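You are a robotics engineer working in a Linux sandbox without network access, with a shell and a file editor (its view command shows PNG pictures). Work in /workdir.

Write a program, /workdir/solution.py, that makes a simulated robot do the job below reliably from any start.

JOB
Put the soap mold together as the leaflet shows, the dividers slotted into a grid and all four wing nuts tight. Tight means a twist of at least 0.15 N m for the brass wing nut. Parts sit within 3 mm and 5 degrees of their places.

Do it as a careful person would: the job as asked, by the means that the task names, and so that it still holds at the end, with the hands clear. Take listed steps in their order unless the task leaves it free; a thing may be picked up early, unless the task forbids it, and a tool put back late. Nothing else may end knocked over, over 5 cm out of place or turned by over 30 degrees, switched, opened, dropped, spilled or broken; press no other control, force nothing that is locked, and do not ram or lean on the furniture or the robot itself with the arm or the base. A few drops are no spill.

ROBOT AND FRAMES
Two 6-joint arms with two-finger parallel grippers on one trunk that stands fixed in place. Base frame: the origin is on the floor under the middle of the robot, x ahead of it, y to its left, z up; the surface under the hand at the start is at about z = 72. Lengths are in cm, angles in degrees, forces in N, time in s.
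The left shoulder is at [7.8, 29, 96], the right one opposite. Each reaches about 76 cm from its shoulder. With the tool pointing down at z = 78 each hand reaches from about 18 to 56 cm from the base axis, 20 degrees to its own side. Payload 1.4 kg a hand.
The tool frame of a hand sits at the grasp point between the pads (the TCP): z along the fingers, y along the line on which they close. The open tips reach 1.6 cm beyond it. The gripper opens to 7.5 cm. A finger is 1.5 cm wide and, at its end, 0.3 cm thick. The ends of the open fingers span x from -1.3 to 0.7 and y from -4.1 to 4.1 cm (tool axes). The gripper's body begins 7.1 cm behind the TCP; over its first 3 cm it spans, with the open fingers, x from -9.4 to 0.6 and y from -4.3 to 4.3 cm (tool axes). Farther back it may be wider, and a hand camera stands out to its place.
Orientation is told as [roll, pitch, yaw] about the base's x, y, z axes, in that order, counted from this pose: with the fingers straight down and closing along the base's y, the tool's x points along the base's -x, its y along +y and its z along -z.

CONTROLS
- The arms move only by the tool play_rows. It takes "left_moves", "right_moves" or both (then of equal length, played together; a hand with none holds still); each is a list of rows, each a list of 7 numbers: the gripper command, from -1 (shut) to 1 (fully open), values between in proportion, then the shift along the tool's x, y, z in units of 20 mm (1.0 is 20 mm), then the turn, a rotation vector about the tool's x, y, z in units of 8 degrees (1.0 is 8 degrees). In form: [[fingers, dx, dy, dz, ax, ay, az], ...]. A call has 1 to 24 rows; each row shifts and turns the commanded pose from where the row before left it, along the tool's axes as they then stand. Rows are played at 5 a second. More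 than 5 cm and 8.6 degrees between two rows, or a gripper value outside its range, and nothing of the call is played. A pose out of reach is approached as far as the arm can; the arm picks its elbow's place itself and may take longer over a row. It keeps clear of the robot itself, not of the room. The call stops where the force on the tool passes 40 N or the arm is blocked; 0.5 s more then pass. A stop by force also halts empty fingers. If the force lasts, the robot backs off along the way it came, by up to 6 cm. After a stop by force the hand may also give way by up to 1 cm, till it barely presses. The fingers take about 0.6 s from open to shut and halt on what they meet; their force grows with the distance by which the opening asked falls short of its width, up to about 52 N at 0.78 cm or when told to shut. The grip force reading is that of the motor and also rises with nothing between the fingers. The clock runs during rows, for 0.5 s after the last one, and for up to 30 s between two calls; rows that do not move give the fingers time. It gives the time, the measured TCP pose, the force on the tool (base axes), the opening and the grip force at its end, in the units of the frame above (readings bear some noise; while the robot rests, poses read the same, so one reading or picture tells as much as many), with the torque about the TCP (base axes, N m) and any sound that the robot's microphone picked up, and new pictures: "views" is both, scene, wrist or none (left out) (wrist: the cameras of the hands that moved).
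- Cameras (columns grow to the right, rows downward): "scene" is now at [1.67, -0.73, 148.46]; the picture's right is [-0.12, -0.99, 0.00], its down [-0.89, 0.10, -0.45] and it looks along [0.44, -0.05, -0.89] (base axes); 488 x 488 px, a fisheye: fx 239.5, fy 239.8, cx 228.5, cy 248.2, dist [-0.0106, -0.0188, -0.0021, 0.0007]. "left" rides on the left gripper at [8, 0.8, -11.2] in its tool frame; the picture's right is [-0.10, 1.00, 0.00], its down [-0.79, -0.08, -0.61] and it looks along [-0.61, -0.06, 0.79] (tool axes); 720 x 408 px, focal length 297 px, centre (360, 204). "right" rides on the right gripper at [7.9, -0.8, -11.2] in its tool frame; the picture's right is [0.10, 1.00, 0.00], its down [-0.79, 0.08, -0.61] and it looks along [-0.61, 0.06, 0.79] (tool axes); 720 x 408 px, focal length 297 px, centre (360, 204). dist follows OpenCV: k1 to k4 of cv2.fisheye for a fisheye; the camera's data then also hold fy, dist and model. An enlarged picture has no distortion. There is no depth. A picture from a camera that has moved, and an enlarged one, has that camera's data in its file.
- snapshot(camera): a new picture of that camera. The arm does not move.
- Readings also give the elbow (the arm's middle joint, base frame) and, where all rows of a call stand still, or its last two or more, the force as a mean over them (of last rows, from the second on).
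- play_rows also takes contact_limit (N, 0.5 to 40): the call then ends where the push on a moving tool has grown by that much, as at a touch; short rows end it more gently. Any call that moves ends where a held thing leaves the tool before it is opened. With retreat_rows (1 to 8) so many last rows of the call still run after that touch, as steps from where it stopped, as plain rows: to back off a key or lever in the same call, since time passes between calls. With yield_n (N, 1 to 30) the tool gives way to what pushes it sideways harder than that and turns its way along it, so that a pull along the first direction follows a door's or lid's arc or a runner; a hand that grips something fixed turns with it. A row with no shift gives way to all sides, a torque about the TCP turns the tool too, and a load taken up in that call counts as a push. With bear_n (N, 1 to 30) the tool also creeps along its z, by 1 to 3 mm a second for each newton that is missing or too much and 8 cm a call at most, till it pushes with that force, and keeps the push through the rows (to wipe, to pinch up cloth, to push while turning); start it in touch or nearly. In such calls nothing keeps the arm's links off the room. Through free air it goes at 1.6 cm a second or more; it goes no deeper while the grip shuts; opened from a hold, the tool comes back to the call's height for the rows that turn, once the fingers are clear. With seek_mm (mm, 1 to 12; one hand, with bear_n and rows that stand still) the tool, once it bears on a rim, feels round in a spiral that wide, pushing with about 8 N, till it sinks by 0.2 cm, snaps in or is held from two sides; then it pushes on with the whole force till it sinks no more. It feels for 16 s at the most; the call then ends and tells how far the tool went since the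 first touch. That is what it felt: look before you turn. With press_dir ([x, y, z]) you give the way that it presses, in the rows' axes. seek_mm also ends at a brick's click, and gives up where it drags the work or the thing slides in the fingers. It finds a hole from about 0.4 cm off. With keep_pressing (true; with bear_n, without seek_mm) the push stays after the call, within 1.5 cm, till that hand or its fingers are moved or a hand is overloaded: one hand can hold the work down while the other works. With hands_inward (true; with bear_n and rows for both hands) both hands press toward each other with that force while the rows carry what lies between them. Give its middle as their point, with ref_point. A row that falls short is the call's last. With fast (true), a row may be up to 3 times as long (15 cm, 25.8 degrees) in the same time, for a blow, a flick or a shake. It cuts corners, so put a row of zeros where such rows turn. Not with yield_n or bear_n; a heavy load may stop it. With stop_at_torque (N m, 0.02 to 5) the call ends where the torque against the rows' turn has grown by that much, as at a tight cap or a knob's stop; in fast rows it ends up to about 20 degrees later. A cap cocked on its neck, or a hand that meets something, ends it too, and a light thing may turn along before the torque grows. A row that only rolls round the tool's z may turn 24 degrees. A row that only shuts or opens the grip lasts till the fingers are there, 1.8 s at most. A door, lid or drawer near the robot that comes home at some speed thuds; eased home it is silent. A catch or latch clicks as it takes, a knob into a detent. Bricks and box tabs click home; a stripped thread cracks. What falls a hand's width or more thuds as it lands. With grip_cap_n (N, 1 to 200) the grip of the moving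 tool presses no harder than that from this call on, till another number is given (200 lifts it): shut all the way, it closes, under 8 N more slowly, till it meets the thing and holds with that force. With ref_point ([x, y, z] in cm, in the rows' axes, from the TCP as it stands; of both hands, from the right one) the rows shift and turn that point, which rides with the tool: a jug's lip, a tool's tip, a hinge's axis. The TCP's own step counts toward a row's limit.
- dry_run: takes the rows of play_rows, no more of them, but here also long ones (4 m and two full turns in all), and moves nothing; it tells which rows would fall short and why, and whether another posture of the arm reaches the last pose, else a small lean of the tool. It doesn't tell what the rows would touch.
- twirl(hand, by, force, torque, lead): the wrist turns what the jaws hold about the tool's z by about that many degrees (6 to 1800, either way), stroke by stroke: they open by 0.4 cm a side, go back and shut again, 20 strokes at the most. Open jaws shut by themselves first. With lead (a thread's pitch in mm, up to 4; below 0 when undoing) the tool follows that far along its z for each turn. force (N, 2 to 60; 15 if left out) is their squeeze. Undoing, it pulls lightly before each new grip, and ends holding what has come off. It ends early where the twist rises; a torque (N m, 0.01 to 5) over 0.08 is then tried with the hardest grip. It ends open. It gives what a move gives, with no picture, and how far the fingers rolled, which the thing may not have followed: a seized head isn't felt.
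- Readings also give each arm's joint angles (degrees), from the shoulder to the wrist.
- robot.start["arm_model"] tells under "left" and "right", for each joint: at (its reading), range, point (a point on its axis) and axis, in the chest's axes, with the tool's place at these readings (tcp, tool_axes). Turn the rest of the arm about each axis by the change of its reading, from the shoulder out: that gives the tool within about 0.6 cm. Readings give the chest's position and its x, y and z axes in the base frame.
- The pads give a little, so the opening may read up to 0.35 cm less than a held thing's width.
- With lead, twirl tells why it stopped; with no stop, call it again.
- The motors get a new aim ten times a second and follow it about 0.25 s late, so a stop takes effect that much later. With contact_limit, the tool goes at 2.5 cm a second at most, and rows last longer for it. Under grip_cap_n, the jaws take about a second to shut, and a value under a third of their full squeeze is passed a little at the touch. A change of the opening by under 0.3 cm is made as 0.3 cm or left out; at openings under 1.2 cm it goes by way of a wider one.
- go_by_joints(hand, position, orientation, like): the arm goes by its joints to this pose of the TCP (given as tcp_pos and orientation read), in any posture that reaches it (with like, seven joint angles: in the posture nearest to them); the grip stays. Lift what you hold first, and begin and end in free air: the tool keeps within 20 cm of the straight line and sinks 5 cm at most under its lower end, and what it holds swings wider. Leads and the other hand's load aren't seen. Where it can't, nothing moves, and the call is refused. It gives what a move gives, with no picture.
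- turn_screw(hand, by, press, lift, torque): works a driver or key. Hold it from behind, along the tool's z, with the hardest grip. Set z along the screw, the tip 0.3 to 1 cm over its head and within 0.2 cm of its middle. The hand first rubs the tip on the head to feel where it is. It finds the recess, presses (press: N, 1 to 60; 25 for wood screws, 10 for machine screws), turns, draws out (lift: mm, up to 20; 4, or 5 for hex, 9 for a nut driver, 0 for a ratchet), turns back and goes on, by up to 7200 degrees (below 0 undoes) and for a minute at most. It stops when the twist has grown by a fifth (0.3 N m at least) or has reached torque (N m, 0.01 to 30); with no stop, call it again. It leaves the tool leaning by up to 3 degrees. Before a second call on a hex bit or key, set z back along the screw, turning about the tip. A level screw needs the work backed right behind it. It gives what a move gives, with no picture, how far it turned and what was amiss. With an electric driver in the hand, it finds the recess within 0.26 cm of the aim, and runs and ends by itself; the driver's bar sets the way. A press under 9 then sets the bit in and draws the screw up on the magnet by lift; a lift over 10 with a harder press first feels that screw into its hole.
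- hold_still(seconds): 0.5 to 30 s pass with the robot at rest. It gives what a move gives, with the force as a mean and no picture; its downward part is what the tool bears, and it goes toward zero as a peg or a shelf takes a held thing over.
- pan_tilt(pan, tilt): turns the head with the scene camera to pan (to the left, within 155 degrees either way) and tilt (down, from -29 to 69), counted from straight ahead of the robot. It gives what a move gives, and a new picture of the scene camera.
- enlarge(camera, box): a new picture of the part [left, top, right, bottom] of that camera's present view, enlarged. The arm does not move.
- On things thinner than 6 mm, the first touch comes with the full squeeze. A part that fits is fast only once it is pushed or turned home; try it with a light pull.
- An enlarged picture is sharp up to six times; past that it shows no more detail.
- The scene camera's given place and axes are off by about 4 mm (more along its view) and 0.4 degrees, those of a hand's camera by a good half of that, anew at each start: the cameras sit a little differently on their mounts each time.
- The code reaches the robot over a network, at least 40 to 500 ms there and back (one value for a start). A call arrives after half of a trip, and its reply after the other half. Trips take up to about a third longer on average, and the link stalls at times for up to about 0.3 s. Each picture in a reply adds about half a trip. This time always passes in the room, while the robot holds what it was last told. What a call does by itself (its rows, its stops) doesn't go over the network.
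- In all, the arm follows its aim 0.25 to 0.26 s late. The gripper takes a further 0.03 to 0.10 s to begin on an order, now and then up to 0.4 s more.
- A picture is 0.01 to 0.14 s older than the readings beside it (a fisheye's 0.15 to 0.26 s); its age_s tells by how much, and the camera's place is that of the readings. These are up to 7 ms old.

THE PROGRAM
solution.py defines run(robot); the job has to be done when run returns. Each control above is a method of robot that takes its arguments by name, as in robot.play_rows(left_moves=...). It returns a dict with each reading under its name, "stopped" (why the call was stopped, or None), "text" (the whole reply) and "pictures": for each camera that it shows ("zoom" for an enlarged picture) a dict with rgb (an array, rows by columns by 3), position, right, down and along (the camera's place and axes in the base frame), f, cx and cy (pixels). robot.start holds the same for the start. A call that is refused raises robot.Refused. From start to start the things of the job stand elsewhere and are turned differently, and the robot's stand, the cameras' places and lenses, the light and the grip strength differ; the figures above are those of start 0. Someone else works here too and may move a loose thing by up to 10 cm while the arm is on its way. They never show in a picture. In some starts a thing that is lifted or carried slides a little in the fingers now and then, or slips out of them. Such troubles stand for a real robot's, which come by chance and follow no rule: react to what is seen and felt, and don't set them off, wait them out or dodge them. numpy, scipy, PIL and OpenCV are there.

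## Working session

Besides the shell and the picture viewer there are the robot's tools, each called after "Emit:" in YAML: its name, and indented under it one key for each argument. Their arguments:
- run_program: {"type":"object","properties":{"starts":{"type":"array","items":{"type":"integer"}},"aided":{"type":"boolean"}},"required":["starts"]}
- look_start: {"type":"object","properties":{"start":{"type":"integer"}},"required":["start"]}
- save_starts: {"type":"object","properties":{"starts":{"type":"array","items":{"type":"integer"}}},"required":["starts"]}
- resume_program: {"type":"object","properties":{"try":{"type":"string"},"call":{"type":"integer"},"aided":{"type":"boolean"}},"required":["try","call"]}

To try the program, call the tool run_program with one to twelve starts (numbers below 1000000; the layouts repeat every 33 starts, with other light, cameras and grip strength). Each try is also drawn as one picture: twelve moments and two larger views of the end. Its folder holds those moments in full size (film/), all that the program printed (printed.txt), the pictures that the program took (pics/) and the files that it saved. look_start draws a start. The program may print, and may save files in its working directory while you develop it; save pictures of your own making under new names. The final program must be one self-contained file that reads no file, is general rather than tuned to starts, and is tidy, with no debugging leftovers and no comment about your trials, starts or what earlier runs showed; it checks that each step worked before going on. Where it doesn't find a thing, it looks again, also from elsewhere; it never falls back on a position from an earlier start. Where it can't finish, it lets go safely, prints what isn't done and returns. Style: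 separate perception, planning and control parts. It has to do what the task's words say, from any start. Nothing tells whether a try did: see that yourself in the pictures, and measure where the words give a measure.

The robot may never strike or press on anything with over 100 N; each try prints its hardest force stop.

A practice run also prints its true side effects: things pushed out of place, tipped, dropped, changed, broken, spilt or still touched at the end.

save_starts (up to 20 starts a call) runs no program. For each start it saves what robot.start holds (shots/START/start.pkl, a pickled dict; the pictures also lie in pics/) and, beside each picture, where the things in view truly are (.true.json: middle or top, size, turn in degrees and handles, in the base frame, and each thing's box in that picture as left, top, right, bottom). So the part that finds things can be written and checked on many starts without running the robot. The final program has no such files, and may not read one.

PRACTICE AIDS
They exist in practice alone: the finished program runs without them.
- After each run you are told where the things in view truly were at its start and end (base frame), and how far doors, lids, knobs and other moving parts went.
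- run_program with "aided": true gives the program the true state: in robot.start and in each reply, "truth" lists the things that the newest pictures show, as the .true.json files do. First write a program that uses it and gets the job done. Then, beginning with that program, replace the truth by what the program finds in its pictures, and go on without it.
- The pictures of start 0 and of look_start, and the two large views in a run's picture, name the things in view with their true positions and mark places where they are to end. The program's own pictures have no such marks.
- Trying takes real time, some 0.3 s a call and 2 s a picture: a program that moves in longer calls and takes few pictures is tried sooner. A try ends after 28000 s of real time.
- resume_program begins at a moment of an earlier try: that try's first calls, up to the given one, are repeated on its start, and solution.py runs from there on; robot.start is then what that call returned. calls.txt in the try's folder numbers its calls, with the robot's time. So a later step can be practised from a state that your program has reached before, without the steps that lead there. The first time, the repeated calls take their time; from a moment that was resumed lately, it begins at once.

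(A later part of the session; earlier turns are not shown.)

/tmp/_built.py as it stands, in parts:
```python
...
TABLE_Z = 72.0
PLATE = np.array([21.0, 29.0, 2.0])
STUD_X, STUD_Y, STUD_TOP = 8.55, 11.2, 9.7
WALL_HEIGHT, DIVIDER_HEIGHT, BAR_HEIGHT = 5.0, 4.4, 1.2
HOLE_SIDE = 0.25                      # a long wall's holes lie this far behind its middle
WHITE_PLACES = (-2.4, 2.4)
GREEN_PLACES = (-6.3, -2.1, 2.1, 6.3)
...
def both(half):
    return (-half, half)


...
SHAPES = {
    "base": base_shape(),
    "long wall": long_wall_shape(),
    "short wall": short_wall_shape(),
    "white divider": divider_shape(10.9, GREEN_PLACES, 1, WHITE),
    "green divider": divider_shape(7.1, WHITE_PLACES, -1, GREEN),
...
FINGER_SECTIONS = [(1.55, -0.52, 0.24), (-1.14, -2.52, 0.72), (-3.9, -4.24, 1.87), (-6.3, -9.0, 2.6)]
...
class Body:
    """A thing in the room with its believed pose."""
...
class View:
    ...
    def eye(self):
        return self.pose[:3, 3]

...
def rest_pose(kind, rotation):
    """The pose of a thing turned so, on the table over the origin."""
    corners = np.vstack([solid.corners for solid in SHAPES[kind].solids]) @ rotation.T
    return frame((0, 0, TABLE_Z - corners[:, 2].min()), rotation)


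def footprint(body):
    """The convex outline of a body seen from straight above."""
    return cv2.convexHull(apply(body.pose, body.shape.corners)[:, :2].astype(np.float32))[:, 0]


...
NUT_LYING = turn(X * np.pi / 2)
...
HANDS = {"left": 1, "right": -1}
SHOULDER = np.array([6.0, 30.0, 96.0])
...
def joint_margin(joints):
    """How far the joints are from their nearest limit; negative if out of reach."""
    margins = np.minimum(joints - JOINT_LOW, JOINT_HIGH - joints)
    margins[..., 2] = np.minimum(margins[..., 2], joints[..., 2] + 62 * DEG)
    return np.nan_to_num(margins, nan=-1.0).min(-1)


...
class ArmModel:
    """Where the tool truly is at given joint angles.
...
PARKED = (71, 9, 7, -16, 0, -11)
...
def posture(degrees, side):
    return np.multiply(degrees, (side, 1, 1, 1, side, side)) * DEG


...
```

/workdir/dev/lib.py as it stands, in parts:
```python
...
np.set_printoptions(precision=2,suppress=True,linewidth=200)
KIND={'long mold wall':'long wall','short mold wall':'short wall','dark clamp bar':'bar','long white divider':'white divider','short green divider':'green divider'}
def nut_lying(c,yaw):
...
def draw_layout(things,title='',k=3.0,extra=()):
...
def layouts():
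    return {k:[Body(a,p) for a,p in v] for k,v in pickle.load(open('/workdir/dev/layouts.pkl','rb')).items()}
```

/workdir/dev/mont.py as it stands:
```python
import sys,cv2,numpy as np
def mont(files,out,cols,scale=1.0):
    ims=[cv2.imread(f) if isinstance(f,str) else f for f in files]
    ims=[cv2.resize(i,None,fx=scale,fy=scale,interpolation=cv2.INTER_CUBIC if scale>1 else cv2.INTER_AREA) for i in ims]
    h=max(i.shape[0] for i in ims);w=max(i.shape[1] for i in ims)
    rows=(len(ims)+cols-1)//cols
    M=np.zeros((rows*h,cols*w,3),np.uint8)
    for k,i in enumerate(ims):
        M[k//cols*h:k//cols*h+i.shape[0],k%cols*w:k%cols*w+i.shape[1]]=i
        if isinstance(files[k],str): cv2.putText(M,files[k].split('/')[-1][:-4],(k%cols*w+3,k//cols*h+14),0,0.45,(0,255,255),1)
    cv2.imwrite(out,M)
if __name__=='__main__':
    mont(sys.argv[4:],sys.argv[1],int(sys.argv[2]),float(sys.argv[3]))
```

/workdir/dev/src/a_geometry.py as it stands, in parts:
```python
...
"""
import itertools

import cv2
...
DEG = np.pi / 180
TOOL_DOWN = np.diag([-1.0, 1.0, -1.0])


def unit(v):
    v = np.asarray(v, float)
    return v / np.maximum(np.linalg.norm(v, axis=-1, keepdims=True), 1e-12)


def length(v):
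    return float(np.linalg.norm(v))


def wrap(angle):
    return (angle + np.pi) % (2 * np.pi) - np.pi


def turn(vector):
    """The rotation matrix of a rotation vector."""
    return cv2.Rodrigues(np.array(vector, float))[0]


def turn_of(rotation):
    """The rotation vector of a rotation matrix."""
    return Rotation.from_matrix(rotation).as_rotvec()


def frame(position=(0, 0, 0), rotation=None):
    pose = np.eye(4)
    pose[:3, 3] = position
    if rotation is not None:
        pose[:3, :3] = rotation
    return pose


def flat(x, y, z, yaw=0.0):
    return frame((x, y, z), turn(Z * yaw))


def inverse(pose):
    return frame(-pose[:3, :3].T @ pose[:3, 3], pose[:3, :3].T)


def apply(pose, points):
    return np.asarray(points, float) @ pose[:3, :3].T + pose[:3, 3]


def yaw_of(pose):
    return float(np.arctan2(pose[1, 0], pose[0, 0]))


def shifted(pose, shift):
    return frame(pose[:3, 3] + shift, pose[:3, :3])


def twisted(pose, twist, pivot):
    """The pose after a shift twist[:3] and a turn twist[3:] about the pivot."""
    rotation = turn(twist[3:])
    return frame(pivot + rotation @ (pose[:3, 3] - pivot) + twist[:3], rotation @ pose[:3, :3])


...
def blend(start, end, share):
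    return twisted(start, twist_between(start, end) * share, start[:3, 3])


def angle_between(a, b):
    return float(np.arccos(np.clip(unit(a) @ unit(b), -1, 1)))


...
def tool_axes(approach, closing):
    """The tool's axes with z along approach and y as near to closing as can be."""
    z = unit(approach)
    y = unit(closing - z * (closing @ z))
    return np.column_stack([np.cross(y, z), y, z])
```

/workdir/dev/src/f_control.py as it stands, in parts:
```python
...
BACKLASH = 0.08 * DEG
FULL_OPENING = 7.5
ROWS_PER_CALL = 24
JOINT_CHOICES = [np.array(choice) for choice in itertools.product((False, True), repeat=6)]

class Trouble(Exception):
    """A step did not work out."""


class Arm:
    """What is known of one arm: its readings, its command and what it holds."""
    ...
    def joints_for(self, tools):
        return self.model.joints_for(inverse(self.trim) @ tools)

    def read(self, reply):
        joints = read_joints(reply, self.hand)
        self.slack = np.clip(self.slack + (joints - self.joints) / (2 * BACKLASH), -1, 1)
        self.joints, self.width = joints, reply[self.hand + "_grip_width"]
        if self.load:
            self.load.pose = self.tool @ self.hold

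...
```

View /tmp/m.png

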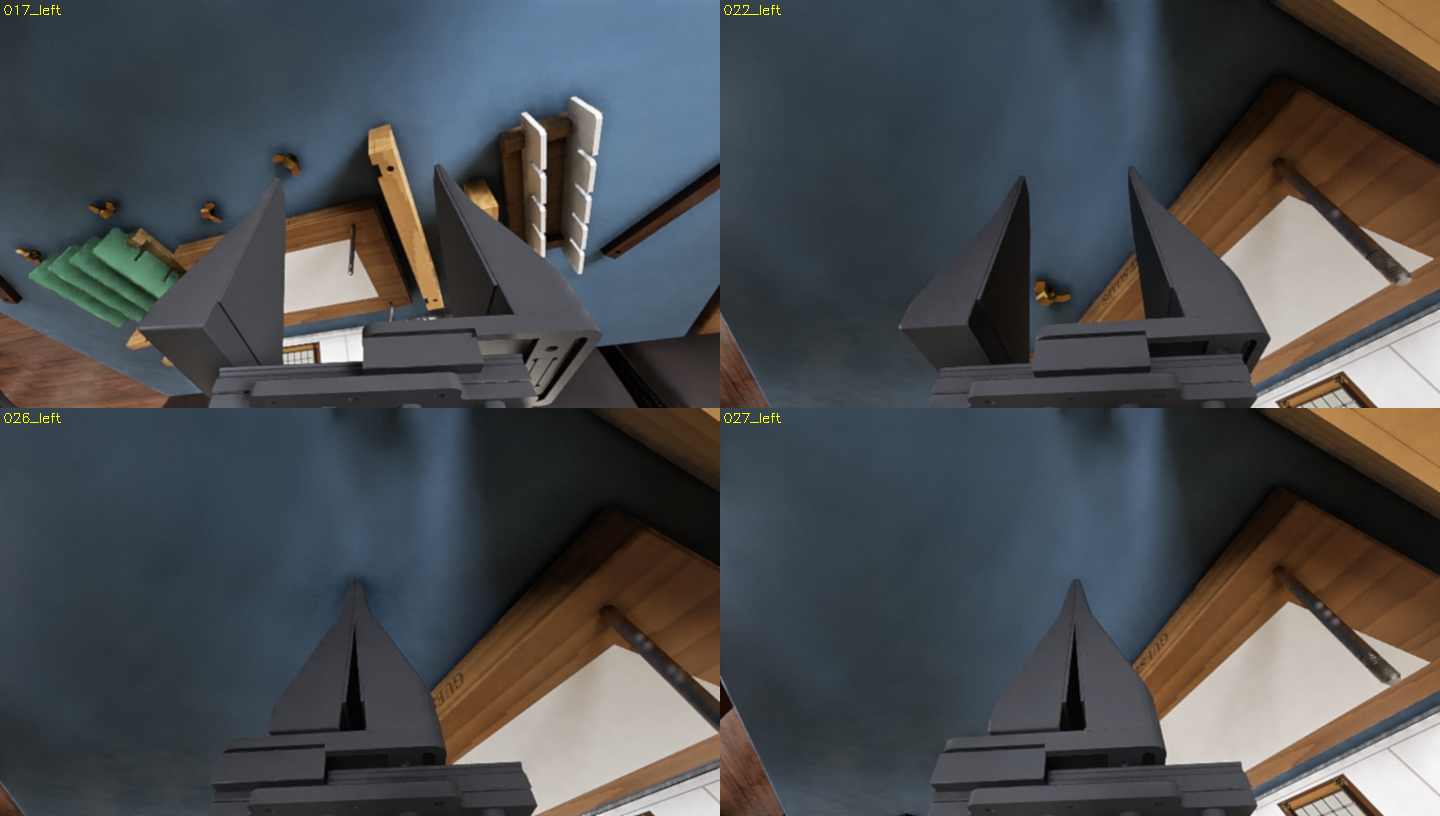

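```bash
cd /workdir; cat > dev/src/e_plan.py <<'E'
# ======================================================================================
# Planning: room for the gripper, grasps, ways through the air and the order of moves
# ======================================================================================

FULL_OPENING = 7.5
GRIP_POINT = np.array([-0.25, 0.0, 0.6])                    # the middle of a pad, in tool axes
PAD = np.array([(0.7, 0, 1.55), (-0.52, 0, 1.55), (-2.52, 0, -1.14), (0.7, 0, -1.14)])
BODY_FRONT = 12.5                                           # the robot's own body lies behind this x

Handling = collections.namedtuple("Handling", "thickness depth places lever levels")

# How each part is held: its thickness, how deep the fingertips go, the places along it, the distance from its
# middle up to which it is steady enough to be fitted, and the heights over its seat at which it meets the mold.
HANDLING = {
    "long wall": Handling(2.2, 2.6, (0, 2, 4, 6.5, 9), 4.5, (7.7,)),
    "short wall": Handling(1.4, 2.6, (0, 1.5, 3, 4.5, 6.2), 3.5, (5.0,)),
    "white divider": Handling(0.4, 2.0, (0, 4.2, 8.5), 5.0, (5.0,)),
    "green divider": Handling(0.4, 2.0, (0, 0.5, 4.7), 5.5, (4.9, 2.2)),
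    "bar": Handling(2.0, 1.05, (0, 2, 4, 6.5, 8.5), 4.5, (2.7,)),
    "nut": Handling(3.4, 0.0, (0,), 1.0, (1.5,)),
}
NUT_GRIP_HEIGHT = 1.3          # where the pads meet a nut's wing tips
NUT_TOPPLE = 10 * DEG          # a nut that is set down leaning this much falls onto its foot


def seats_of(kind):
    """For each seat of a kind of part, the poses in the base's axes that fill it."""
    floor = PLATE[2]
    either = lambda x, y, z, yaw: [flat(x, y, z, yaw), flat(x, y, z, yaw + np.pi)]
    if kind == "long wall":
        return [[flat(s * (STUD_X - HOLE_SIDE), 0, floor + WALL_HEIGHT / 2, -s * np.pi / 2)] for s in both(1)]
    if kind == "short wall":
        return [[flat(0, s * STUD_Y, floor + WALL_HEIGHT / 2, (1 - s) * np.pi / 2)] for s in both(1)]
    if kind == "white divider":
        return [either(x, 0, floor + DIVIDER_HEIGHT / 2, np.pi / 2) for x in WHITE_PLACES]
    if kind == "green divider":
        return [either(0, y, floor + DIVIDER_HEIGHT / 2, 0) for y in GREEN_PLACES]
    if kind == "bar":
        return [either(0, y, floor + WALL_HEIGHT + BAR_HEIGHT / 2, 0) for y in both(STUD_Y)]
    return [[flat(x, y, floor + WALL_HEIGHT + BAR_HEIGHT, yaw * DEG) for yaw in range(0, 360, 10)]
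            for x, y in itertools.product(both(STUD_X), both(STUD_Y))]


# ---- room ----

def hand_points():
    """Points on gripper, camera and wrist: place, side of the finger, room wanted from things and from the table."""
    rows = []
    heights, backs, thicks = np.array(FINGER_SECTIONS)[::-1].T
    for z, side in itertools.product(np.linspace(1.55, -6.3, 10), both(1)):
        back, thick, up = np.interp(z, heights, backs), np.interp(z, heights, thicks), 1.55 - z
        rows += [(x, side * y, z, side, 0.15 + 0.06 * up, 0.07 * up - 0.1)
                 for x in np.linspace(back, 0.7, int((0.7 - back) / 1.2) + 2) for y in (0, thick)]
    rows += [(x, y, -7.1, 0, 0.7, 0.6) for x in np.linspace(-9.4, 0.7, 8) for y in np.linspace(-4.3, 4.3, 6)]
    rows += [(x, y, -10.1, 0, 0.9, 0.6) for x in np.linspace(-9.4, 0.7, 5) for y in both(4.3)]
    rows += [(x, y, z, 0, 0.7, 0.5) for x in (6.3, 8, 9.6) for y in (-2.2, 0, 2.2) for z in (-13.5, -11.7, -9.9)]
    rows += [(x, 0, -11.5, 0, 1.5, 0.6) for x in (2, 4)]
    rows += [(-4.4 + 3.3 * np.cos(a), 3.3 * np.sin(a), z, 0, 1.7, 0.6)
             for a in np.arange(6) * np.pi / 3 for z in (-13, -17, -21, -25)]
    rows = np.array(rows)
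    return rows[:, :3], rows[:, 3], rows[:, 4], rows[:, 5]


def box_points(shape, spacing):
    """Points spread over the faces of a shape's bounds."""
    ticks = [np.linspace(a, b, int((b - a) / spacing) + 2) for a, b in zip(shape.low, shape.high)]
    points = np.array(list(itertools.product(*ticks)))
    return points[(np.isclose(points, shape.low) | np.isclose(points, shape.high)).any(1)]


def carried(poses, points):
    """Points in the axes of many poses."""
    return points @ np.swapaxes(poses[..., :3, :3], -1, -2) + poses[..., None, :3, 3]


def moved(poses, shift):
    poses = np.array(poses, float)
    poses[..., :3, 3] += shift
    return poses


class Terrain:
    """The heights of the things on the table, grown sideways by several margins."""

    CELL = 0.25
    ORIGIN, SIZE = np.array([5.0, -80.0]), np.array([400, 640])
    MARGINS = np.array([0.0, 0.25, 0.5, 1.0, 1.75, 3.0], np.float32)
    HAND, SIDES, WANTED, OVER_TABLE = hand_points()

    def __init__(self, bodies):
        heights = np.zeros(self.SIZE, np.float32)
        for body in bodies:
            for solid in body.shape.solids:
                self._raise(heights, body.pose, solid)
        disks = [cv2.getStructuringElement(cv2.MORPH_ELLIPSE, (2 * int(m / self.CELL) + 1,) * 2)
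                 for m in self.MARGINS]
        self.grown = np.stack([cv2.dilate(heights, disk) for disk in disks], -1).reshape(-1, len(disks))

    def _raise(self, heights, pose, solid):
        corners = apply(pose, solid.corners)
        mask = np.zeros(self.SIZE, np.uint8)
        outline = np.rint((corners[:, :2] - self.ORIGIN) / self.CELL).astype(np.int32)
        cv2.fillConvexPoly(mask, cv2.convexHull(outline[:, ::-1].copy()), 1)
        low = outline.min(0).clip(0)
        cells = np.argwhere(mask[low[0]:outline[:, 0].max() + 1, low[1]:outline[:, 1].max() + 1]) + low
        planes = solid.planes @ inverse(pose)
        planes = planes[planes[:, 2] > 0.2]
        tops = -((self.ORIGIN + self.CELL * cells) @ planes[:, :2].T + planes[:, 3]) / planes[:, 2]
        tops = np.minimum(tops.min(1), corners[:, 2].max())
        heights[tuple(cells.T)] = np.maximum(heights[tuple(cells.T)], tops)

    def clearance(self, points):
        """About how far points are from the nearest thing, up to the widest margin."""
        cells = np.clip(((points[..., :2] - self.ORIGIN) / self.CELL + 0.5).astype(np.intp), 0, self.SIZE - 1)
        above = points[..., 2:].astype(np.float32) - self.grown[cells[..., 0] * self.SIZE[1] + cells[..., 1]]
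        return np.minimum(above, self.MARGINS).max(-1)

    def room(self, tools, opening):
        """The room to spare round the hand at many tool poses; negative where it would hit something."""
        local = self.HAND + np.outer(self.SIDES * opening / 2, Y)
        rooms = []
        for first in range(0, len(tools), 500):
            points = carried(tools[first:first + 500], local)
            free = (points[..., 2] > TABLE_Z + self.OVER_TABLE).all(1) & (points[..., 0] > BODY_FRONT).all(1)
            rooms.append(np.where(free, (self.clearance(points) - self.WANTED).min(1), -1.0))
        return np.concatenate(rooms) if rooms else np.zeros(0)


def shortage(have, plenty):
    """A cost that is nil where there is plenty, one where there is just enough and infinite below that."""
    return np.where(have >= 0, np.clip(1 - have / plenty, 0, 1) ** 2, np.inf)


def reach_cost(arm, tools, rises=(0,)):
    """How awkward it is for an arm to hold tool poses and to go straight up from them."""
    margin = np.min([joint_margin(arm.model.joints_for(moved(tools, Z * rise))) for rise in rises], 0)
    return shortage(margin - 2 * DEG, 14 * DEG)


def pose_cost(arm, terrain, tools, opening, rises):
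    """The reach's cost together with that of too little room."""
    cost = reach_cost(arm, tools, rises)
    possible = np.isfinite(cost)
    cost[possible] += shortage(terrain.room(tools[possible], opening), 1.0)
    return cost


# ---- grasps: tool poses in a part's axes ----

def panel_grasps(kind):
    """Grasps on the faces of a part that stands on edge."""
    handling, grasps = HANDLING[kind], []
    places = sorted({side * place for place in handling.places for side in both(1)})
    tilts = sorted({side * tilt for tilt in (0, 10, 20, 30, 38, 45, 52) for side in both(1)})
    for place, tilt, flip in itertools.product(places, np.array(tilts) * DEG, both(1)):
        axes = tool_axes((np.sin(tilt), 0, -np.cos(tilt)), flip * Y)
        height = SHAPES[kind].high[2] - handling.depth - (PAD @ axes.T)[:, 2].min()
        grasps.append(frame((place - (axes @ GRIP_POINT)[0], 0, height), axes))
    return np.array(grasps)


def nut_grasps():
    """Grasps on the wing tips of a nut that stands, or that lies with its y axis up."""
    grasps = []
    for tilt, flip in itertools.product(np.array([0, 15, -15, 30, -30]) * DEG, both(1)):
        axes = tool_axes((0, np.sin(tilt), -np.cos(tilt)), flip * X)
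        grasps.append(frame(Z * NUT_GRIP_HEIGHT - axes @ (0, 0, 0.6), axes))
    for tilt, flip in itertools.product(np.array([0, 15, 30, 36, 44, 48, -15, -30, -40, -48]) * DEG, both(1)):
        axes = tool_axes((0, -np.cos(tilt), -np.sin(tilt)), flip * X)
        pad = PAD @ axes.T
        level = pad[:, 1].min() + 0.7
        chord = [a[2] + (b[2] - a[2]) * (level - a[1]) / (b[1] - a[1])
                 for a, b in zip(pad, np.roll(pad, 1, 0)) if (a[1] - level) * (b[1] - level) < 0]
        grasps.append(frame((0, -level, NUT_GRIP_HEIGHT - np.mean(chord)), axes))
    return np.array(grasps)


GRASPS = {kind: nut_grasps() if kind == "nut" else panel_grasps(kind) for kind in HANDLING}


def grasp_cost(kind, grasps, fitting):
    """How unsteady grasps are, for carrying a part or for fitting it."""
    tilt = np.arccos(np.clip(-grasps[..., 2, 2], -1, 1))
    if kind == "nut":
        return np.where((tilt < 9 * DEG) | (not fitting), 0.0, np.inf)
    lever = np.abs(carried(grasps, GRIP_POINT[None])[..., 0, 0]) / HANDLING[kind].lever
    if fitting:
        return np.where((lever < 1.1) & (tilt < 40 * DEG), 0.6 * lever ** 2 + 0.6 * (tilt / (35 * DEG)) ** 2, np.inf)
    return 0.15 * lever ** 2 + 0.3 * (tilt / (45 * DEG)) ** 2


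def resting_tools(kind, rests, grasps):
    """The tool poses for setting a part down at each rest with each grasp."""
    tools = rests[:, None] @ grasps
    if kind == "nut":
        lean = grasps[:, 1, 2]
        topple = np.array([frame(Z * 0.13, turn(X * -np.sign(v) * NUT_TOPPLE * (abs(v) > 0.6))) for v in lean])
        standing = rests[:, 2, 2] > 0.9
        tools[standing] = rests[standing, None] @ topple @ grasps
    return tools


def jaws_round(body, tool):
    """Where a body reaches from and to across the jaws, within what the fingers sweep on their way in."""
    if body.kind == "nut":
        points = np.vstack([solid.corners for solid in body.shape.solids])
    else:
        points = box_points(body.shape, 0.35)
    x, y, z = apply(inverse(tool) @ body.pose, points).T
    swept = (z < 1.9) & (x < 1.1) & (x > np.interp(z, *np.array(FINGER_SECTIONS)[::-1].T[:2]) - 0.4)
    if body.kind == "nut":
        swept[:] = True
    if not swept.any() or z[swept].min() < -5.5:
        return -np.inf, np.inf
    return y[swept].min(), y[swept].max()


class Pick:
    """One way to take a body. A skewed pick comes in askew, so that the jaws turn the body as they shut."""

    BACK = 3.5

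    def __init__(self, arm, body, grasp, skew):
        self.arm, self.body, self.grasp, self.skew, self.opening = arm, body, grasp, skew, None

    @property
    def skewed(self):
        return length(self.skew) > 12 * DEG

    @property
    def tool(self):
        tool = self.body.pose @ self.grasp
        tool = twisted(tool, np.r_[0, 0, 0, self.skew], apply(tool, GRIP_POINT))
        if self.skew.any():
            span = np.clip(jaws_round(self.body, tool), -9, 9)
            tool = tool @ frame(Y * span.mean())
        return tool

    def before(self, tool):
        """The pose from which the hand comes in."""
        return shifted(tool, self.BACK * unit(Z * 0.5 - tool[:3, 2]))

    def cost(self, terrain):
        """The cost of too little room, with the opening that keeps it lowest."""
        tool = self.tool
        width = np.ptp(jaws_round(self.body, tool)) if self.skew.any() else HANDLING[self.body.kind].thickness
        way = np.array([blend(tool, self.before(tool), share) for share in (0, 0.3, 0.6, 1)])
        options = [(float(shortage(terrain.room(way, width + 2 * play).min(), 1.0)) + (1.0 - play), width + 2 * play)
                   for play in (1.0, 0.7, 0.45) if width + 2 * play <= FULL_OPENING]
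        cost, self.opening = min(options, default=(np.inf, None))
        if self.skewed and np.isfinite(cost):
            turning = [twisted(self.body.pose, np.r_[0, 0, 0, self.skew * share], apply(tool, GRIP_POINT))
                       for share in (0.3, 0.6, 1)]
            swept = carried(np.array(turning), box_points(self.body.shape, 0.8))
            cost += 4 * np.clip(0.5 - terrain.clearance(swept).min(), 0, 1)
        return cost + float(reach_cost(self.arm, way).max())


def skews_for(body):
    """Turns by which a pick may be askew, with their costs."""
    yaws = (0, 15, 30, 45, 60, 75, 90) if body.kind == "nut" else (0, 10, 20, 30, 40, 48)
    rolls = {"short wall": (0, 10, 20, 30, 40, 48), "long wall": (0, 10), "bar": (0, 10)}.get(body.kind, (0,))
    if body.kind.endswith("divider"):
        yaws = (0,)
    signed = lambda values: sorted({side * value for value in values for side in both(1)})
    pairs = [(yaw, roll) for yaw in signed(yaws) for roll in signed(rolls)
             if roll == 0 or np.hypot(yaw, roll) < 55]
    skews = np.array([turn_of(turn(Z * yaw * DEG) @ turn(body.pose[:3, 0] * roll * DEG)) for yaw, roll in pairs])
    return skews, np.array([3.0 * any(pair) + (pair[0] / 30) ** 2 + (pair[1] / 25) ** 2 for pair in pairs])


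class Route:
    """The cheapest moves that bring a body to one of its goals, if need be by setting it down and taking it anew."""

    SET_DOWN = 1.5
    SPARE = 1.4          # how much wider than the part the fingers are when they let go
    AREA = ((18, 60), (-52, 46))

    def __init__(self, arms, body, goals, terrain, later=None, keep_free=()):
        """The goals are poses for each arm. If the terrain will change, later is how it will be."""
        self.arms, self.body, self.kind, self.goals = arms, body, body.kind, goals
        self.terrain, self.later, self.keep_free = terrain, later or terrain, keep_free
        self.grasps = GRASPS[self.kind]
        self.opening = HANDLING[self.kind].thickness + self.SPARE
        self.finish = np.array([self._fitting(arm, self.grasps).min(0, initial=np.inf) for arm in arms])
        self.rests = None

    def _fitting(self, arm, grasps):
        """For each goal and grasp, the cost of fitting the part."""
        cost = np.tile(grasp_cost(self.kind, grasps, True), (len(self.goals[arm]), 1))
        steady = np.isfinite(cost)
        tools = (np.array(self.goals[arm]).reshape(-1, 1, 4, 4) @ grasps)[steady]
        cost[steady] += pose_cost(arm, self.later, tools, self.opening - 0.4, (0, HANDLING[self.kind].levels[0] + 1))
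        return cost

    def _free_rests(self):
        """Poses on the table at which the body has room all round."""
        ways = [np.eye(3), NUT_LYING] if self.kind == "nut" else [np.eye(3)]
        homes = np.array([rest_pose(self.kind, turn(Z * yaw * DEG) @ way) for way in ways for yaw in range(0, 360, 20)])
        spots = np.array([(x, y, 0) for x in np.arange(*self.AREA[0], 3.0) for y in np.arange(*self.AREA[1], 3.0)])
        rests = moved(np.broadcast_to(homes, (len(spots), *homes.shape)), spots[:, None])
        points = carried(rests, box_points(self.body.shape, 3.0))
        points[..., 2] = TABLE_Z
        room = np.min([terrain.clearance(points) for terrain in (self.terrain, self.later)], 0).min(-1)
        free = (room > 1.5) & (points[..., 0].min(-1) > 16.5) & (np.abs(points[..., 1] + 4).max(-1) < 55)
        for outline in self.keep_free:
            free &= ~within(outline, points).any(-1)
        usable = np.nonzero(free.any(1))[0]
        chosen, apart = [], np.full(len(usable), 8.0)
        worth = np.minimum(room[usable], 3).mean(1) / 3 * free[usable].mean(1) ** 0.3
        while len(chosen) < min(len(usable), 45):
            chosen.append(usable[np.argmax(apart * worth)])
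            apart = np.minimum(apart, np.linalg.norm(spots[usable] - spots[chosen[-1]], axis=1))
        return rests[chosen][free[chosen]], shortage(room[chosen][free[chosen]] - 1.5, 1.5) * 0.5

    def _setting_down(self, arm, grasps, terrain):
        tools = resting_tools(self.kind, self.rests, grasps)
        return pose_cost(arm, terrain, tools, self.opening, (0, 3)) + self.cramped[:, None] + self.SET_DOWN

    def _explore(self):
        """Works out what it costs to finish from each rest, and with each grasp in hand."""
        if self.rests is not None:
            return
        self.rests, self.cramped = self._free_rests()
        self.resting, self.holding = np.full(len(self.rests), np.inf), np.full_like(self.finish, np.inf)
        if self.kind.endswith("divider") or not len(self.rests):
            self.rests, self.cramped, self.resting = self.rests[:0], self.cramped[:0], self.resting[:0]
            return
        taking = np.array([pose_cost(arm, self.later, self.rests[:, None] @ self.grasps, self.opening + 0.6, (0, 3))
                           for arm in self.arms])
        leaving = taking + self.cramped[:, None] + self.SET_DOWN
        if self.kind == "nut" or self.later is not self.terrain:
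            leaving = np.array([self._setting_down(arm, self.grasps, self.terrain) for arm in self.arms])
        taking += grasp_cost(self.kind, self.grasps, False)
        for _ in range(3):
            self.resting = (taking + np.minimum(self.finish, self.holding)[:, None]).min((0, 2))
            self.holding = (leaving + self.resting[:, None]).min(1)

    def _best_pick(self, onward, skews, skew_costs):
        """The cheapest pick, given the cost of going on with each arm and grasp."""
        tools = self.body.pose @ self.grasps
        pivots = carried(tools, GRIP_POINT[None])[:, 0]
        turns = Rotation.from_rotvec(skews).as_matrix()[:, None]
        askew = np.tile(tools, (len(skews), 1, 1, 1))
        askew[..., :3, :3] = turns @ tools[:, :3, :3]
        askew[..., :3, 3] = pivots + (turns @ (tools[:, :3, 3] - pivots)[..., None])[..., 0]
        base = onward[:, None] + skew_costs[:, None] + grasp_cost(self.kind, self.grasps, False)
        guess = base + np.array([reach_cost(arm, askew, (0, 2)) for arm in self.arms])
        best, least = None, np.inf
        for index in np.argsort(guess, axis=None)[:1500]:
            a, s, g = np.unravel_index(index, guess.shape)
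            if not guess[a, s, g] < least:
                break
            pick = Pick(self.arms[a], self.body, self.grasps[g], skews[s])
            cost = base[a, s, g] + pick.cost(self.terrain)
            if cost < least:
                best, least = pick, cost
        return least, best

    def pick(self, clearing=False):
        """The cost of the whole route and its first pick; clearing says that the body is only to be put aside."""
        straight = np.zeros((1, 3)), np.zeros(1)
        cost, pick = (np.inf, None) if clearing else self._best_pick(self.finish, *straight)
        if cost > self.SET_DOWN:
            self._explore()
            cost, pick = self._best_pick(self.holding if clearing else np.minimum(self.finish, self.holding), *straight)
        if cost > 3 * self.SET_DOWN + 2:
            onward = self.holding + self.SET_DOWN * (self.kind == "nut")
            cost, pick = min((cost, pick), self._best_pick(onward, *skews_for(self.body)), key=lambda pair: pair[0])
        return cost, pick

    def place(self, arm, grasp, clearing=False, upright=None):
        """Where to take the held body: its pose there, the tool's pose, and whether that is a goal.

        With upright, the body is only set down, standing (True) or lying (False).
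        """
        fitting = self._fitting(arm, grasp[None])[:, 0] + (np.inf if clearing or upright is not None else 0)
        least = fitting.min(initial=np.inf)
        if least > self.SET_DOWN:
            self._explore()
            cost = self._setting_down(arm, grasp[None], self.terrain)[:, 0] + self.resting
            if upright is not None:
                cost[(self.rests[:, 2, 2] > 0.9) != upright] = np.inf
            cost += 0.004 * np.linalg.norm(self.rests[:, :3, 3] - self.body.position, axis=1)
            if cost.min(initial=np.inf) < least:
                rest = self.rests[cost.argmin()]
                return rest, resting_tools(self.kind, rest[None], grasp[None])[0, 0], False
        if not np.isfinite(least):
            raise Trouble(f"no place to take the {self.kind} to")
        goal = self.goals[arm][fitting.argmin()]
        return goal, goal @ grasp, True


def within(outline, points):
    """Which points lie inside a convex outline, seen from above."""
    planes = ConvexHull(outline).equations
    return (points[..., :2] @ planes[:, :2].T + planes[:, 2] < 0).all(-1)


def grown(outline, margin):
    ring = margin * np.array([(np.cos(a), np.sin(a)) for a in np.arange(8) * np.pi / 4])
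    return cv2.convexHull((outline[:, None] + ring).reshape(-1, 2).astype(np.float32))[:, 0]


# ---- the screwing stroke ----

STROKE_START, STROKE_END = -100 * DEG, 100 * DEG      # the last joint's angles; between them a nut turns in


def upright_tool(arm, position, wrist):
    """The tool pointing straight down at a position, with the last joint at an angle."""
    tool = frame(position, TOOL_DOWN)
    for _ in range(6):
        joints = arm.model.joints_for(tool)
        if np.isnan(joints).any():
            joints = arm.model.joints_for(blend(tool, frame(SHOULDER * (1, arm.side, 1), tool[:3, :3]), 0.3))
        tool = frame(position, turn(Z * np.nan_to_num(wrap(wrist - joints[5]))) @ tool[:3, :3])
    return tool


def stroke_cost(arm, position):
    wrists = np.linspace(STROKE_START, STROKE_END, 5)
    return float(reach_cost(arm, np.array([upright_tool(arm, position, w) for w in wrists]), (0, 3)).max())


def goals_for(arms, kind, seats):
    """For each arm, the poses at which it may bring a part to one of some seats."""
    if kind != "nut":
        return {arm: [pose for seat in seats for pose in seat] for arm in arms}
    goals = {arm: [] for arm in arms}
    for arm, seat in itertools.product(arms, seats):
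        position = seat[0][:3, 3]
        if stroke_cost(arm, position + Z * 2) < 0.5:
            tool = upright_tool(arm, position + Z * 2, -STROKE_START)
            goals[arm] += [flat(*position, yaw_of(tool) + side * np.pi / 2) for side in both(1)]
    return goals


# ---- drawing the base within reach ----

def base_place_cost(arms, pose):
    """How awkward it is to reach all seats with the base at a pose."""
    cost = sum(min(stroke_cost(arm, apply(pose, seat[0][:3, 3] + 2 * Z)) for arm in arms) for seat in seats_of("nut"))
    for kind in HANDLING.keys() - {"nut"}:
        steady = GRASPS[kind][grasp_cost(kind, GRASPS[kind], True) < 0.3]
        for seat in seats_of(kind):
            tools = (pose @ np.array(seat))[:, None] @ steady
            costs = [np.min(reach_cost(arm, tools, (0, HANDLING[kind].levels[0] + 1))
                            + grasp_cost(kind, steady, True)) for arm in arms]
            cost += min(costs) + 0.3 * min(max(costs), 1)
    return cost


def corridor(base, goal):
    """The ground that the base sweeps on its way to a goal."""
    return cv2.convexHull(np.vstack([footprint(base), footprint(Body("base", goal))]))[:, 0]


def in_the_way(things, base, goal):
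    """The things that the base would push on its way, or that would lie too near it to be taken."""
    def blocks(body):
        near = {"nut": 3.5, "bar": 2.0}.get(body.kind, 0.7)
        zones = grown(corridor(base, goal), 0.6), grown(footprint(Body("base", goal)), near)
        return any(cv2.intersectConvexConvex(zone, footprint(body))[0] > 0.05 for zone in zones)
    return [body for body in things if body is not base and blocks(body)]


def base_goal(arms, things, base):
    """Where to draw the base, so that all seats can be reached and little has to be put aside first."""
    options = []
    for x, y in itertools.product(np.arange(30, 41, 2.0), base.position[1] + np.arange(-9, 10, 1.5)):
        goal = flat(x, y, TABLE_Z)
        kinds = [body.kind for body in in_the_way(things, base, goal)]
        burden = sum({"nut": 0.1, "bar": 1.0, "short wall": 1.0, "long wall": 1.2}.get(kind, 20) for kind in kinds)
        options.append((burden + 0.03 * length(goal[:3, 3] - base.position), x, y))
    best, least = None, np.inf
    for burden, x, y in sorted(options):
        if burden < least:
            cost = burden + base_place_cost(arms, flat(x, y, TABLE_Z))
            if cost < least:
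                best, least = flat(x, y, TABLE_Z), cost
    if best is None:
        raise Trouble("there is no place for the base within reach")
    return best


def stud_grasp(arm, terrain, base, goal):
    """The grasp on the near stud on an arm's side, in the base's axes, for drawing the base to a goal."""
    options = []
    for tilt, yaw in itertools.product(np.arange(0, 46, 7.5) * DEG, np.array([0, -15, 15, 30]) * DEG * arm.side):
        axes = turn(Z * yaw) @ turn(Y * -tilt) @ TOOL_DOWN
        grasp = frame(np.array([-STUD_X, arm.side * STUD_Y, STUD_TOP - 3.0]) - axes @ GRIP_POINT, axes)
        tools = np.array([blend(base.pose, goal, share) @ grasp for share in np.linspace(0, 1, 6)])
        options.append((pose_cost(arm, terrain, tools, 2.6, (0, 4)).max() + tilt + abs(yaw), grasp))
    cost, grasp = min(options, key=lambda option: option[0])
    if not np.isfinite(cost):
        raise Trouble(f"the {arm.hand} hand cannot reach the base")
    return grasp


# ---- ways through the air ----

def joint_line(start, end, step=2.0 * DEG):
    return np.linspace(start, end, int(np.abs(end - start).max() / step) + 2)


def way_through_air(arm, terrain, goal):
    """Legs of joint angles that lead an arm, with its load, up, across and down to other joint angles."""
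    load = apply(arm.hold, box_points(arm.load.shape, 1.2)) if arm.load else np.zeros((0, 3))
    opening = max(arm.width, arm.opening)

    def room(path):
        tools = np.array([arm.model.tool(joints) for joints in path])
        points = carried(tools, load)
        under = np.minimum(terrain.clearance(points), points[..., 2] - TABLE_Z).min(1, initial=3) - 0.2
        return np.minimum(np.minimum(terrain.room(tools, opening), under), tools[:, 2, 3] - TABLE_Z - 1.6)

    def raised(joints, height, back):
        """The way from some joint angles up to a height, drawing in toward the shoulder as far as is needed."""
        tool = arm.model.tool(joints)
        inward = unit((SHOULDER * (1, arm.side, 1) - tool[:3, 3]) * (1, 1, 0))
        up = max(height - tool[2, 3], 0)
        for pull in back + np.array([0, 2, 4, 7, 11]):
            path = arm.model.joints_for(np.array([shifted(tool, (Z * up + inward * pull) * share)
                                                  for share in np.linspace(0, 1, int(up + pull) + 2)]))
            if joint_margin(path).min() > min(joint_margin(joints), 2 * DEG) - 1 * DEG:
                return path
        return np.array([joints, joints])

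    options = []
    for height, back in ((0, 0), (81, 0), (85, 0), (88, 0), (91, 0), (95, 0), (100, 0), (88, 6), (94, 8), (102, 10)):
        up, down = raised(arm.joints, height, back), raised(goal, height, back)[::-1]
        legs = up, joint_line(up[-1], down[0]), down
        first, across, last = (room(leg) for leg in legs)
        spare = min(first.min() - min(first[0], 0.3), last.min() - min(last[-1], 0.3), across.min() - 1.0)
        if spare > -0.15:
            return legs
        options.append((spare, legs))
    spare, legs = max(options, key=lambda option: option[0])
    if spare < -1.0:
        raise Trouble(f"the {arm.hand} arm finds no free way")
    return legs


E
python3 - <<'E'
import re
p='/workdir/dev/src/a_geometry.py';s=open(p).read()
s=s.replace("import itertools\n","import collections\nimport itertools\n",1)
s=s.replace('''TOOL_DOWN = np.diag([-1.0, 1.0, -1.0])
''','''TOOL_DOWN = np.diag([-1.0, 1.0, -1.0])


class Trouble(Exception):
    """A step did not work out."""
''')
open(p,'w').write(s)
p='/workdir/dev/src/f_control.py';s=open(p).read()
s=s.replace('''class Trouble(Exception):
    """A step did not work out."""


''','').replace("FULL_OPENING = 7.5\n","")
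open(p,'w').write(s)
E
cat > dev/t20.py <<'E'
from lib import *
class FakeArm:
    def __init__(s,hand):
        s.hand,s.side=hand,HANDS[hand];s.model=ArmModel(s.side);s.joints=posture(PARKED,s.side);s.load=None;s.width=s.opening=4
arms=[FakeArm(h) for h in HANDS]
LL=layouts();ims=[]
def go_to(arm,terrain,tool):
    q=arm.model.joints_for(tool);legs=way_through_air(arm,terrain,q);arm.joints=q
def others(things,b): return [t for t in things if t is not b]
def do(things,body,route,clearing,log,extra):
    for n in range(5):
        r=route()
        cost,p=r.pick(clearing)
        if p is None: log.append('FAIL '+body.kind+str(body.position[:2]));return None
        a=p.arm;a.opening=a.width=p.opening;t=p.tool
        try:
            go_to(a,Terrain(things),p.before(t))
            a.load,a.hold=body,inverse(p.grasp);a.opening=a.width=HANDLING[body.kind].thickness;a.joints=a.model.joints_for(shifted(t,Z*2))
            pose,tool,fin=r.place(a,p.grasp,clearing,upright=(body.kind!='nut') if p.skewed else None)
            go_to(a,r.terrain,shifted(tool,Z*(HANDLING[body.kind].levels[0]+1 if fin else 2)))
        except Trouble as e: log.append('TROUBLE %s %s'%(body.kind,e));a.load=None;return None
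        a.load=None;body.pose=pose;a.joints=a.model.joints_for(shifted(tool,Z*3))
        if p.skew.any() or not fin or cost>1.2: log.append('%s%s%s c%.1f t%.0f%s'%(a.hand[0].upper(),':',body.kind[:5],cost,angle_between(t[:3,2],-Z)/DEG,' skew%s'%np.rint(p.skew/DEG).astype(int) if p.skew.any() else '')) if body.kind!='nut' or cost>4 else None
        if not fin: extra.append(Body(body.kind,pose))
        if fin or clearing: return pose
    log.append('LOOP '+body.kind)
for s in map(int,sys.argv[1:]):
    t0=time.time();things=LL[s];base=things[0];log=[];extra=[];orig=[Body(b.kind,b.pose) for b in things]
    for a in arms: a.joints=posture(PARKED,a.side)
    goal=base_goal(arms,things,base);block=in_the_way(things,base,goal)
    future=Body('base',goal)
    for b in block:
        if b.kind not in HANDLING or 'div' in b.kind: log.append('FIXED '+b.kind);continue
        seats=[[goal@p for p in seat] for seat in seats_of(b.kind)]
        do(things,b,lambda:Route(arms,b,goals_for(arms,b.kind,seats),Terrain(others(things,b)),Terrain([future]+[t for t in things[1:] if t is not b and t not in in_the_way(things,base,goal)]),[grown(corridor(base,goal),2),grown(footprint(future),4.5)]),True,log,extra)
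    try:
        for a in arms: g=stud_grasp(a,Terrain(things[1:]),base,goal);log.append('stud t%.0f'%(angle_between(g[:3,2],-Z)/DEG))
    except Trouble as e: log.append(str(e))
    base.pose=goal;extra.append(future);done=[]
    for kind in HANDLING:
        seats=[[goal@p for p in seat] for seat in seats_of(kind)]
        for _ in range(len(seats)):
            loose=[b for b in things if b.kind==kind and b not in done]
            mk=lambda b:Route(arms,b,goals_for(arms,kind,seats),Terrain(others(things,b)))
            b=min(loose,key=lambda b:b.position[0])
            pose=do(things,b,lambda:mk(b),False,log,extra);done.append(b)
            if pose is not None: seats=[st for st in seats if length(st[0][:3,3]-pose[:3,3])>1]
            else: things.remove(b)
    print(s,'%.0fs'%(time.time()-t0),'base',orig[0].position[:2],goal[:2,3],[b.kind[:5] for b in block],' | '.join(log),flush=True)
    ims.append(draw_layout(orig,str(s),extra=extra))
mont(ims,'/tmp/m.png',4)
E
python3 dev/t20.py 0 1
```

```text
0 17s base [55.59 -1.69] [32.   -1.69] ['nut', 'nut', 'nut'] TROUBLE nut the left arm finds no free way | TROUBLE nut the left arm finds no free way | TROUBLE nut the left arm finds no free way | stud t0 | stud t0 | TROUBLE long wall the left arm finds no free way | TROUBLE long wall the left arm finds no free way | TROUBLE short wall the right arm finds no free way | TROUBLE short wall the right arm finds no free way | TROUBLE white divider the left arm finds no free way | TROUBLE white divider the left arm finds no free way | TROUBLE green divider the right arm finds no free way | TROUBLE green divider the right arm finds no free way | TROUBLE green divider the right arm finds no free way | TROUBLE green divider the right arm finds no free way | TROUBLE bar the right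 arm finds no free way | TROUBLE bar the left arm finds no free way | FAIL nut[36.74  5.95] | TROUBLE nut the left arm finds no free way | TROUBLE nut the right arm finds no free way | FAIL nut[40.79 -8.09]
1 23s base [ 55.29 -13.24] [30.   -8.74] ['bar', 'nut', 'nut', 'nut'] TROUBLE bar the right arm finds no free way | TROUBLE nut the left arm finds no free way | TROUBLE nut the left arm finds no free way | TROUBLE nut the right arm finds no free way | the left hand cannot reach the base | TROUBLE long wall the left arm finds no free way | TROUBLE long wall the left arm finds no free way | TROUBLE short wall the right arm finds no free way | TROUBLE short wall the right arm finds no free way | TROUBLE white divider the left arm finds no free way | TROUBLE white divider the left arm finds no free way | TROUBLE green divider the right arm finds no free way | TROUBLE green divider the right arm finds no free way | TROUBLE green divider the right arm finds no free way | TROUBLE green divider the right arm finds no free way | TROUBLE bar the right arm finds no free way | TROUBLE bar the left arm finds no free way | TROUBLE nut the right arm finds no free way | FAIL nut[ 32.76 -17.26] | FAIL nut[35.5   4.45] | FAIL nut[38.72 -6.96]
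```

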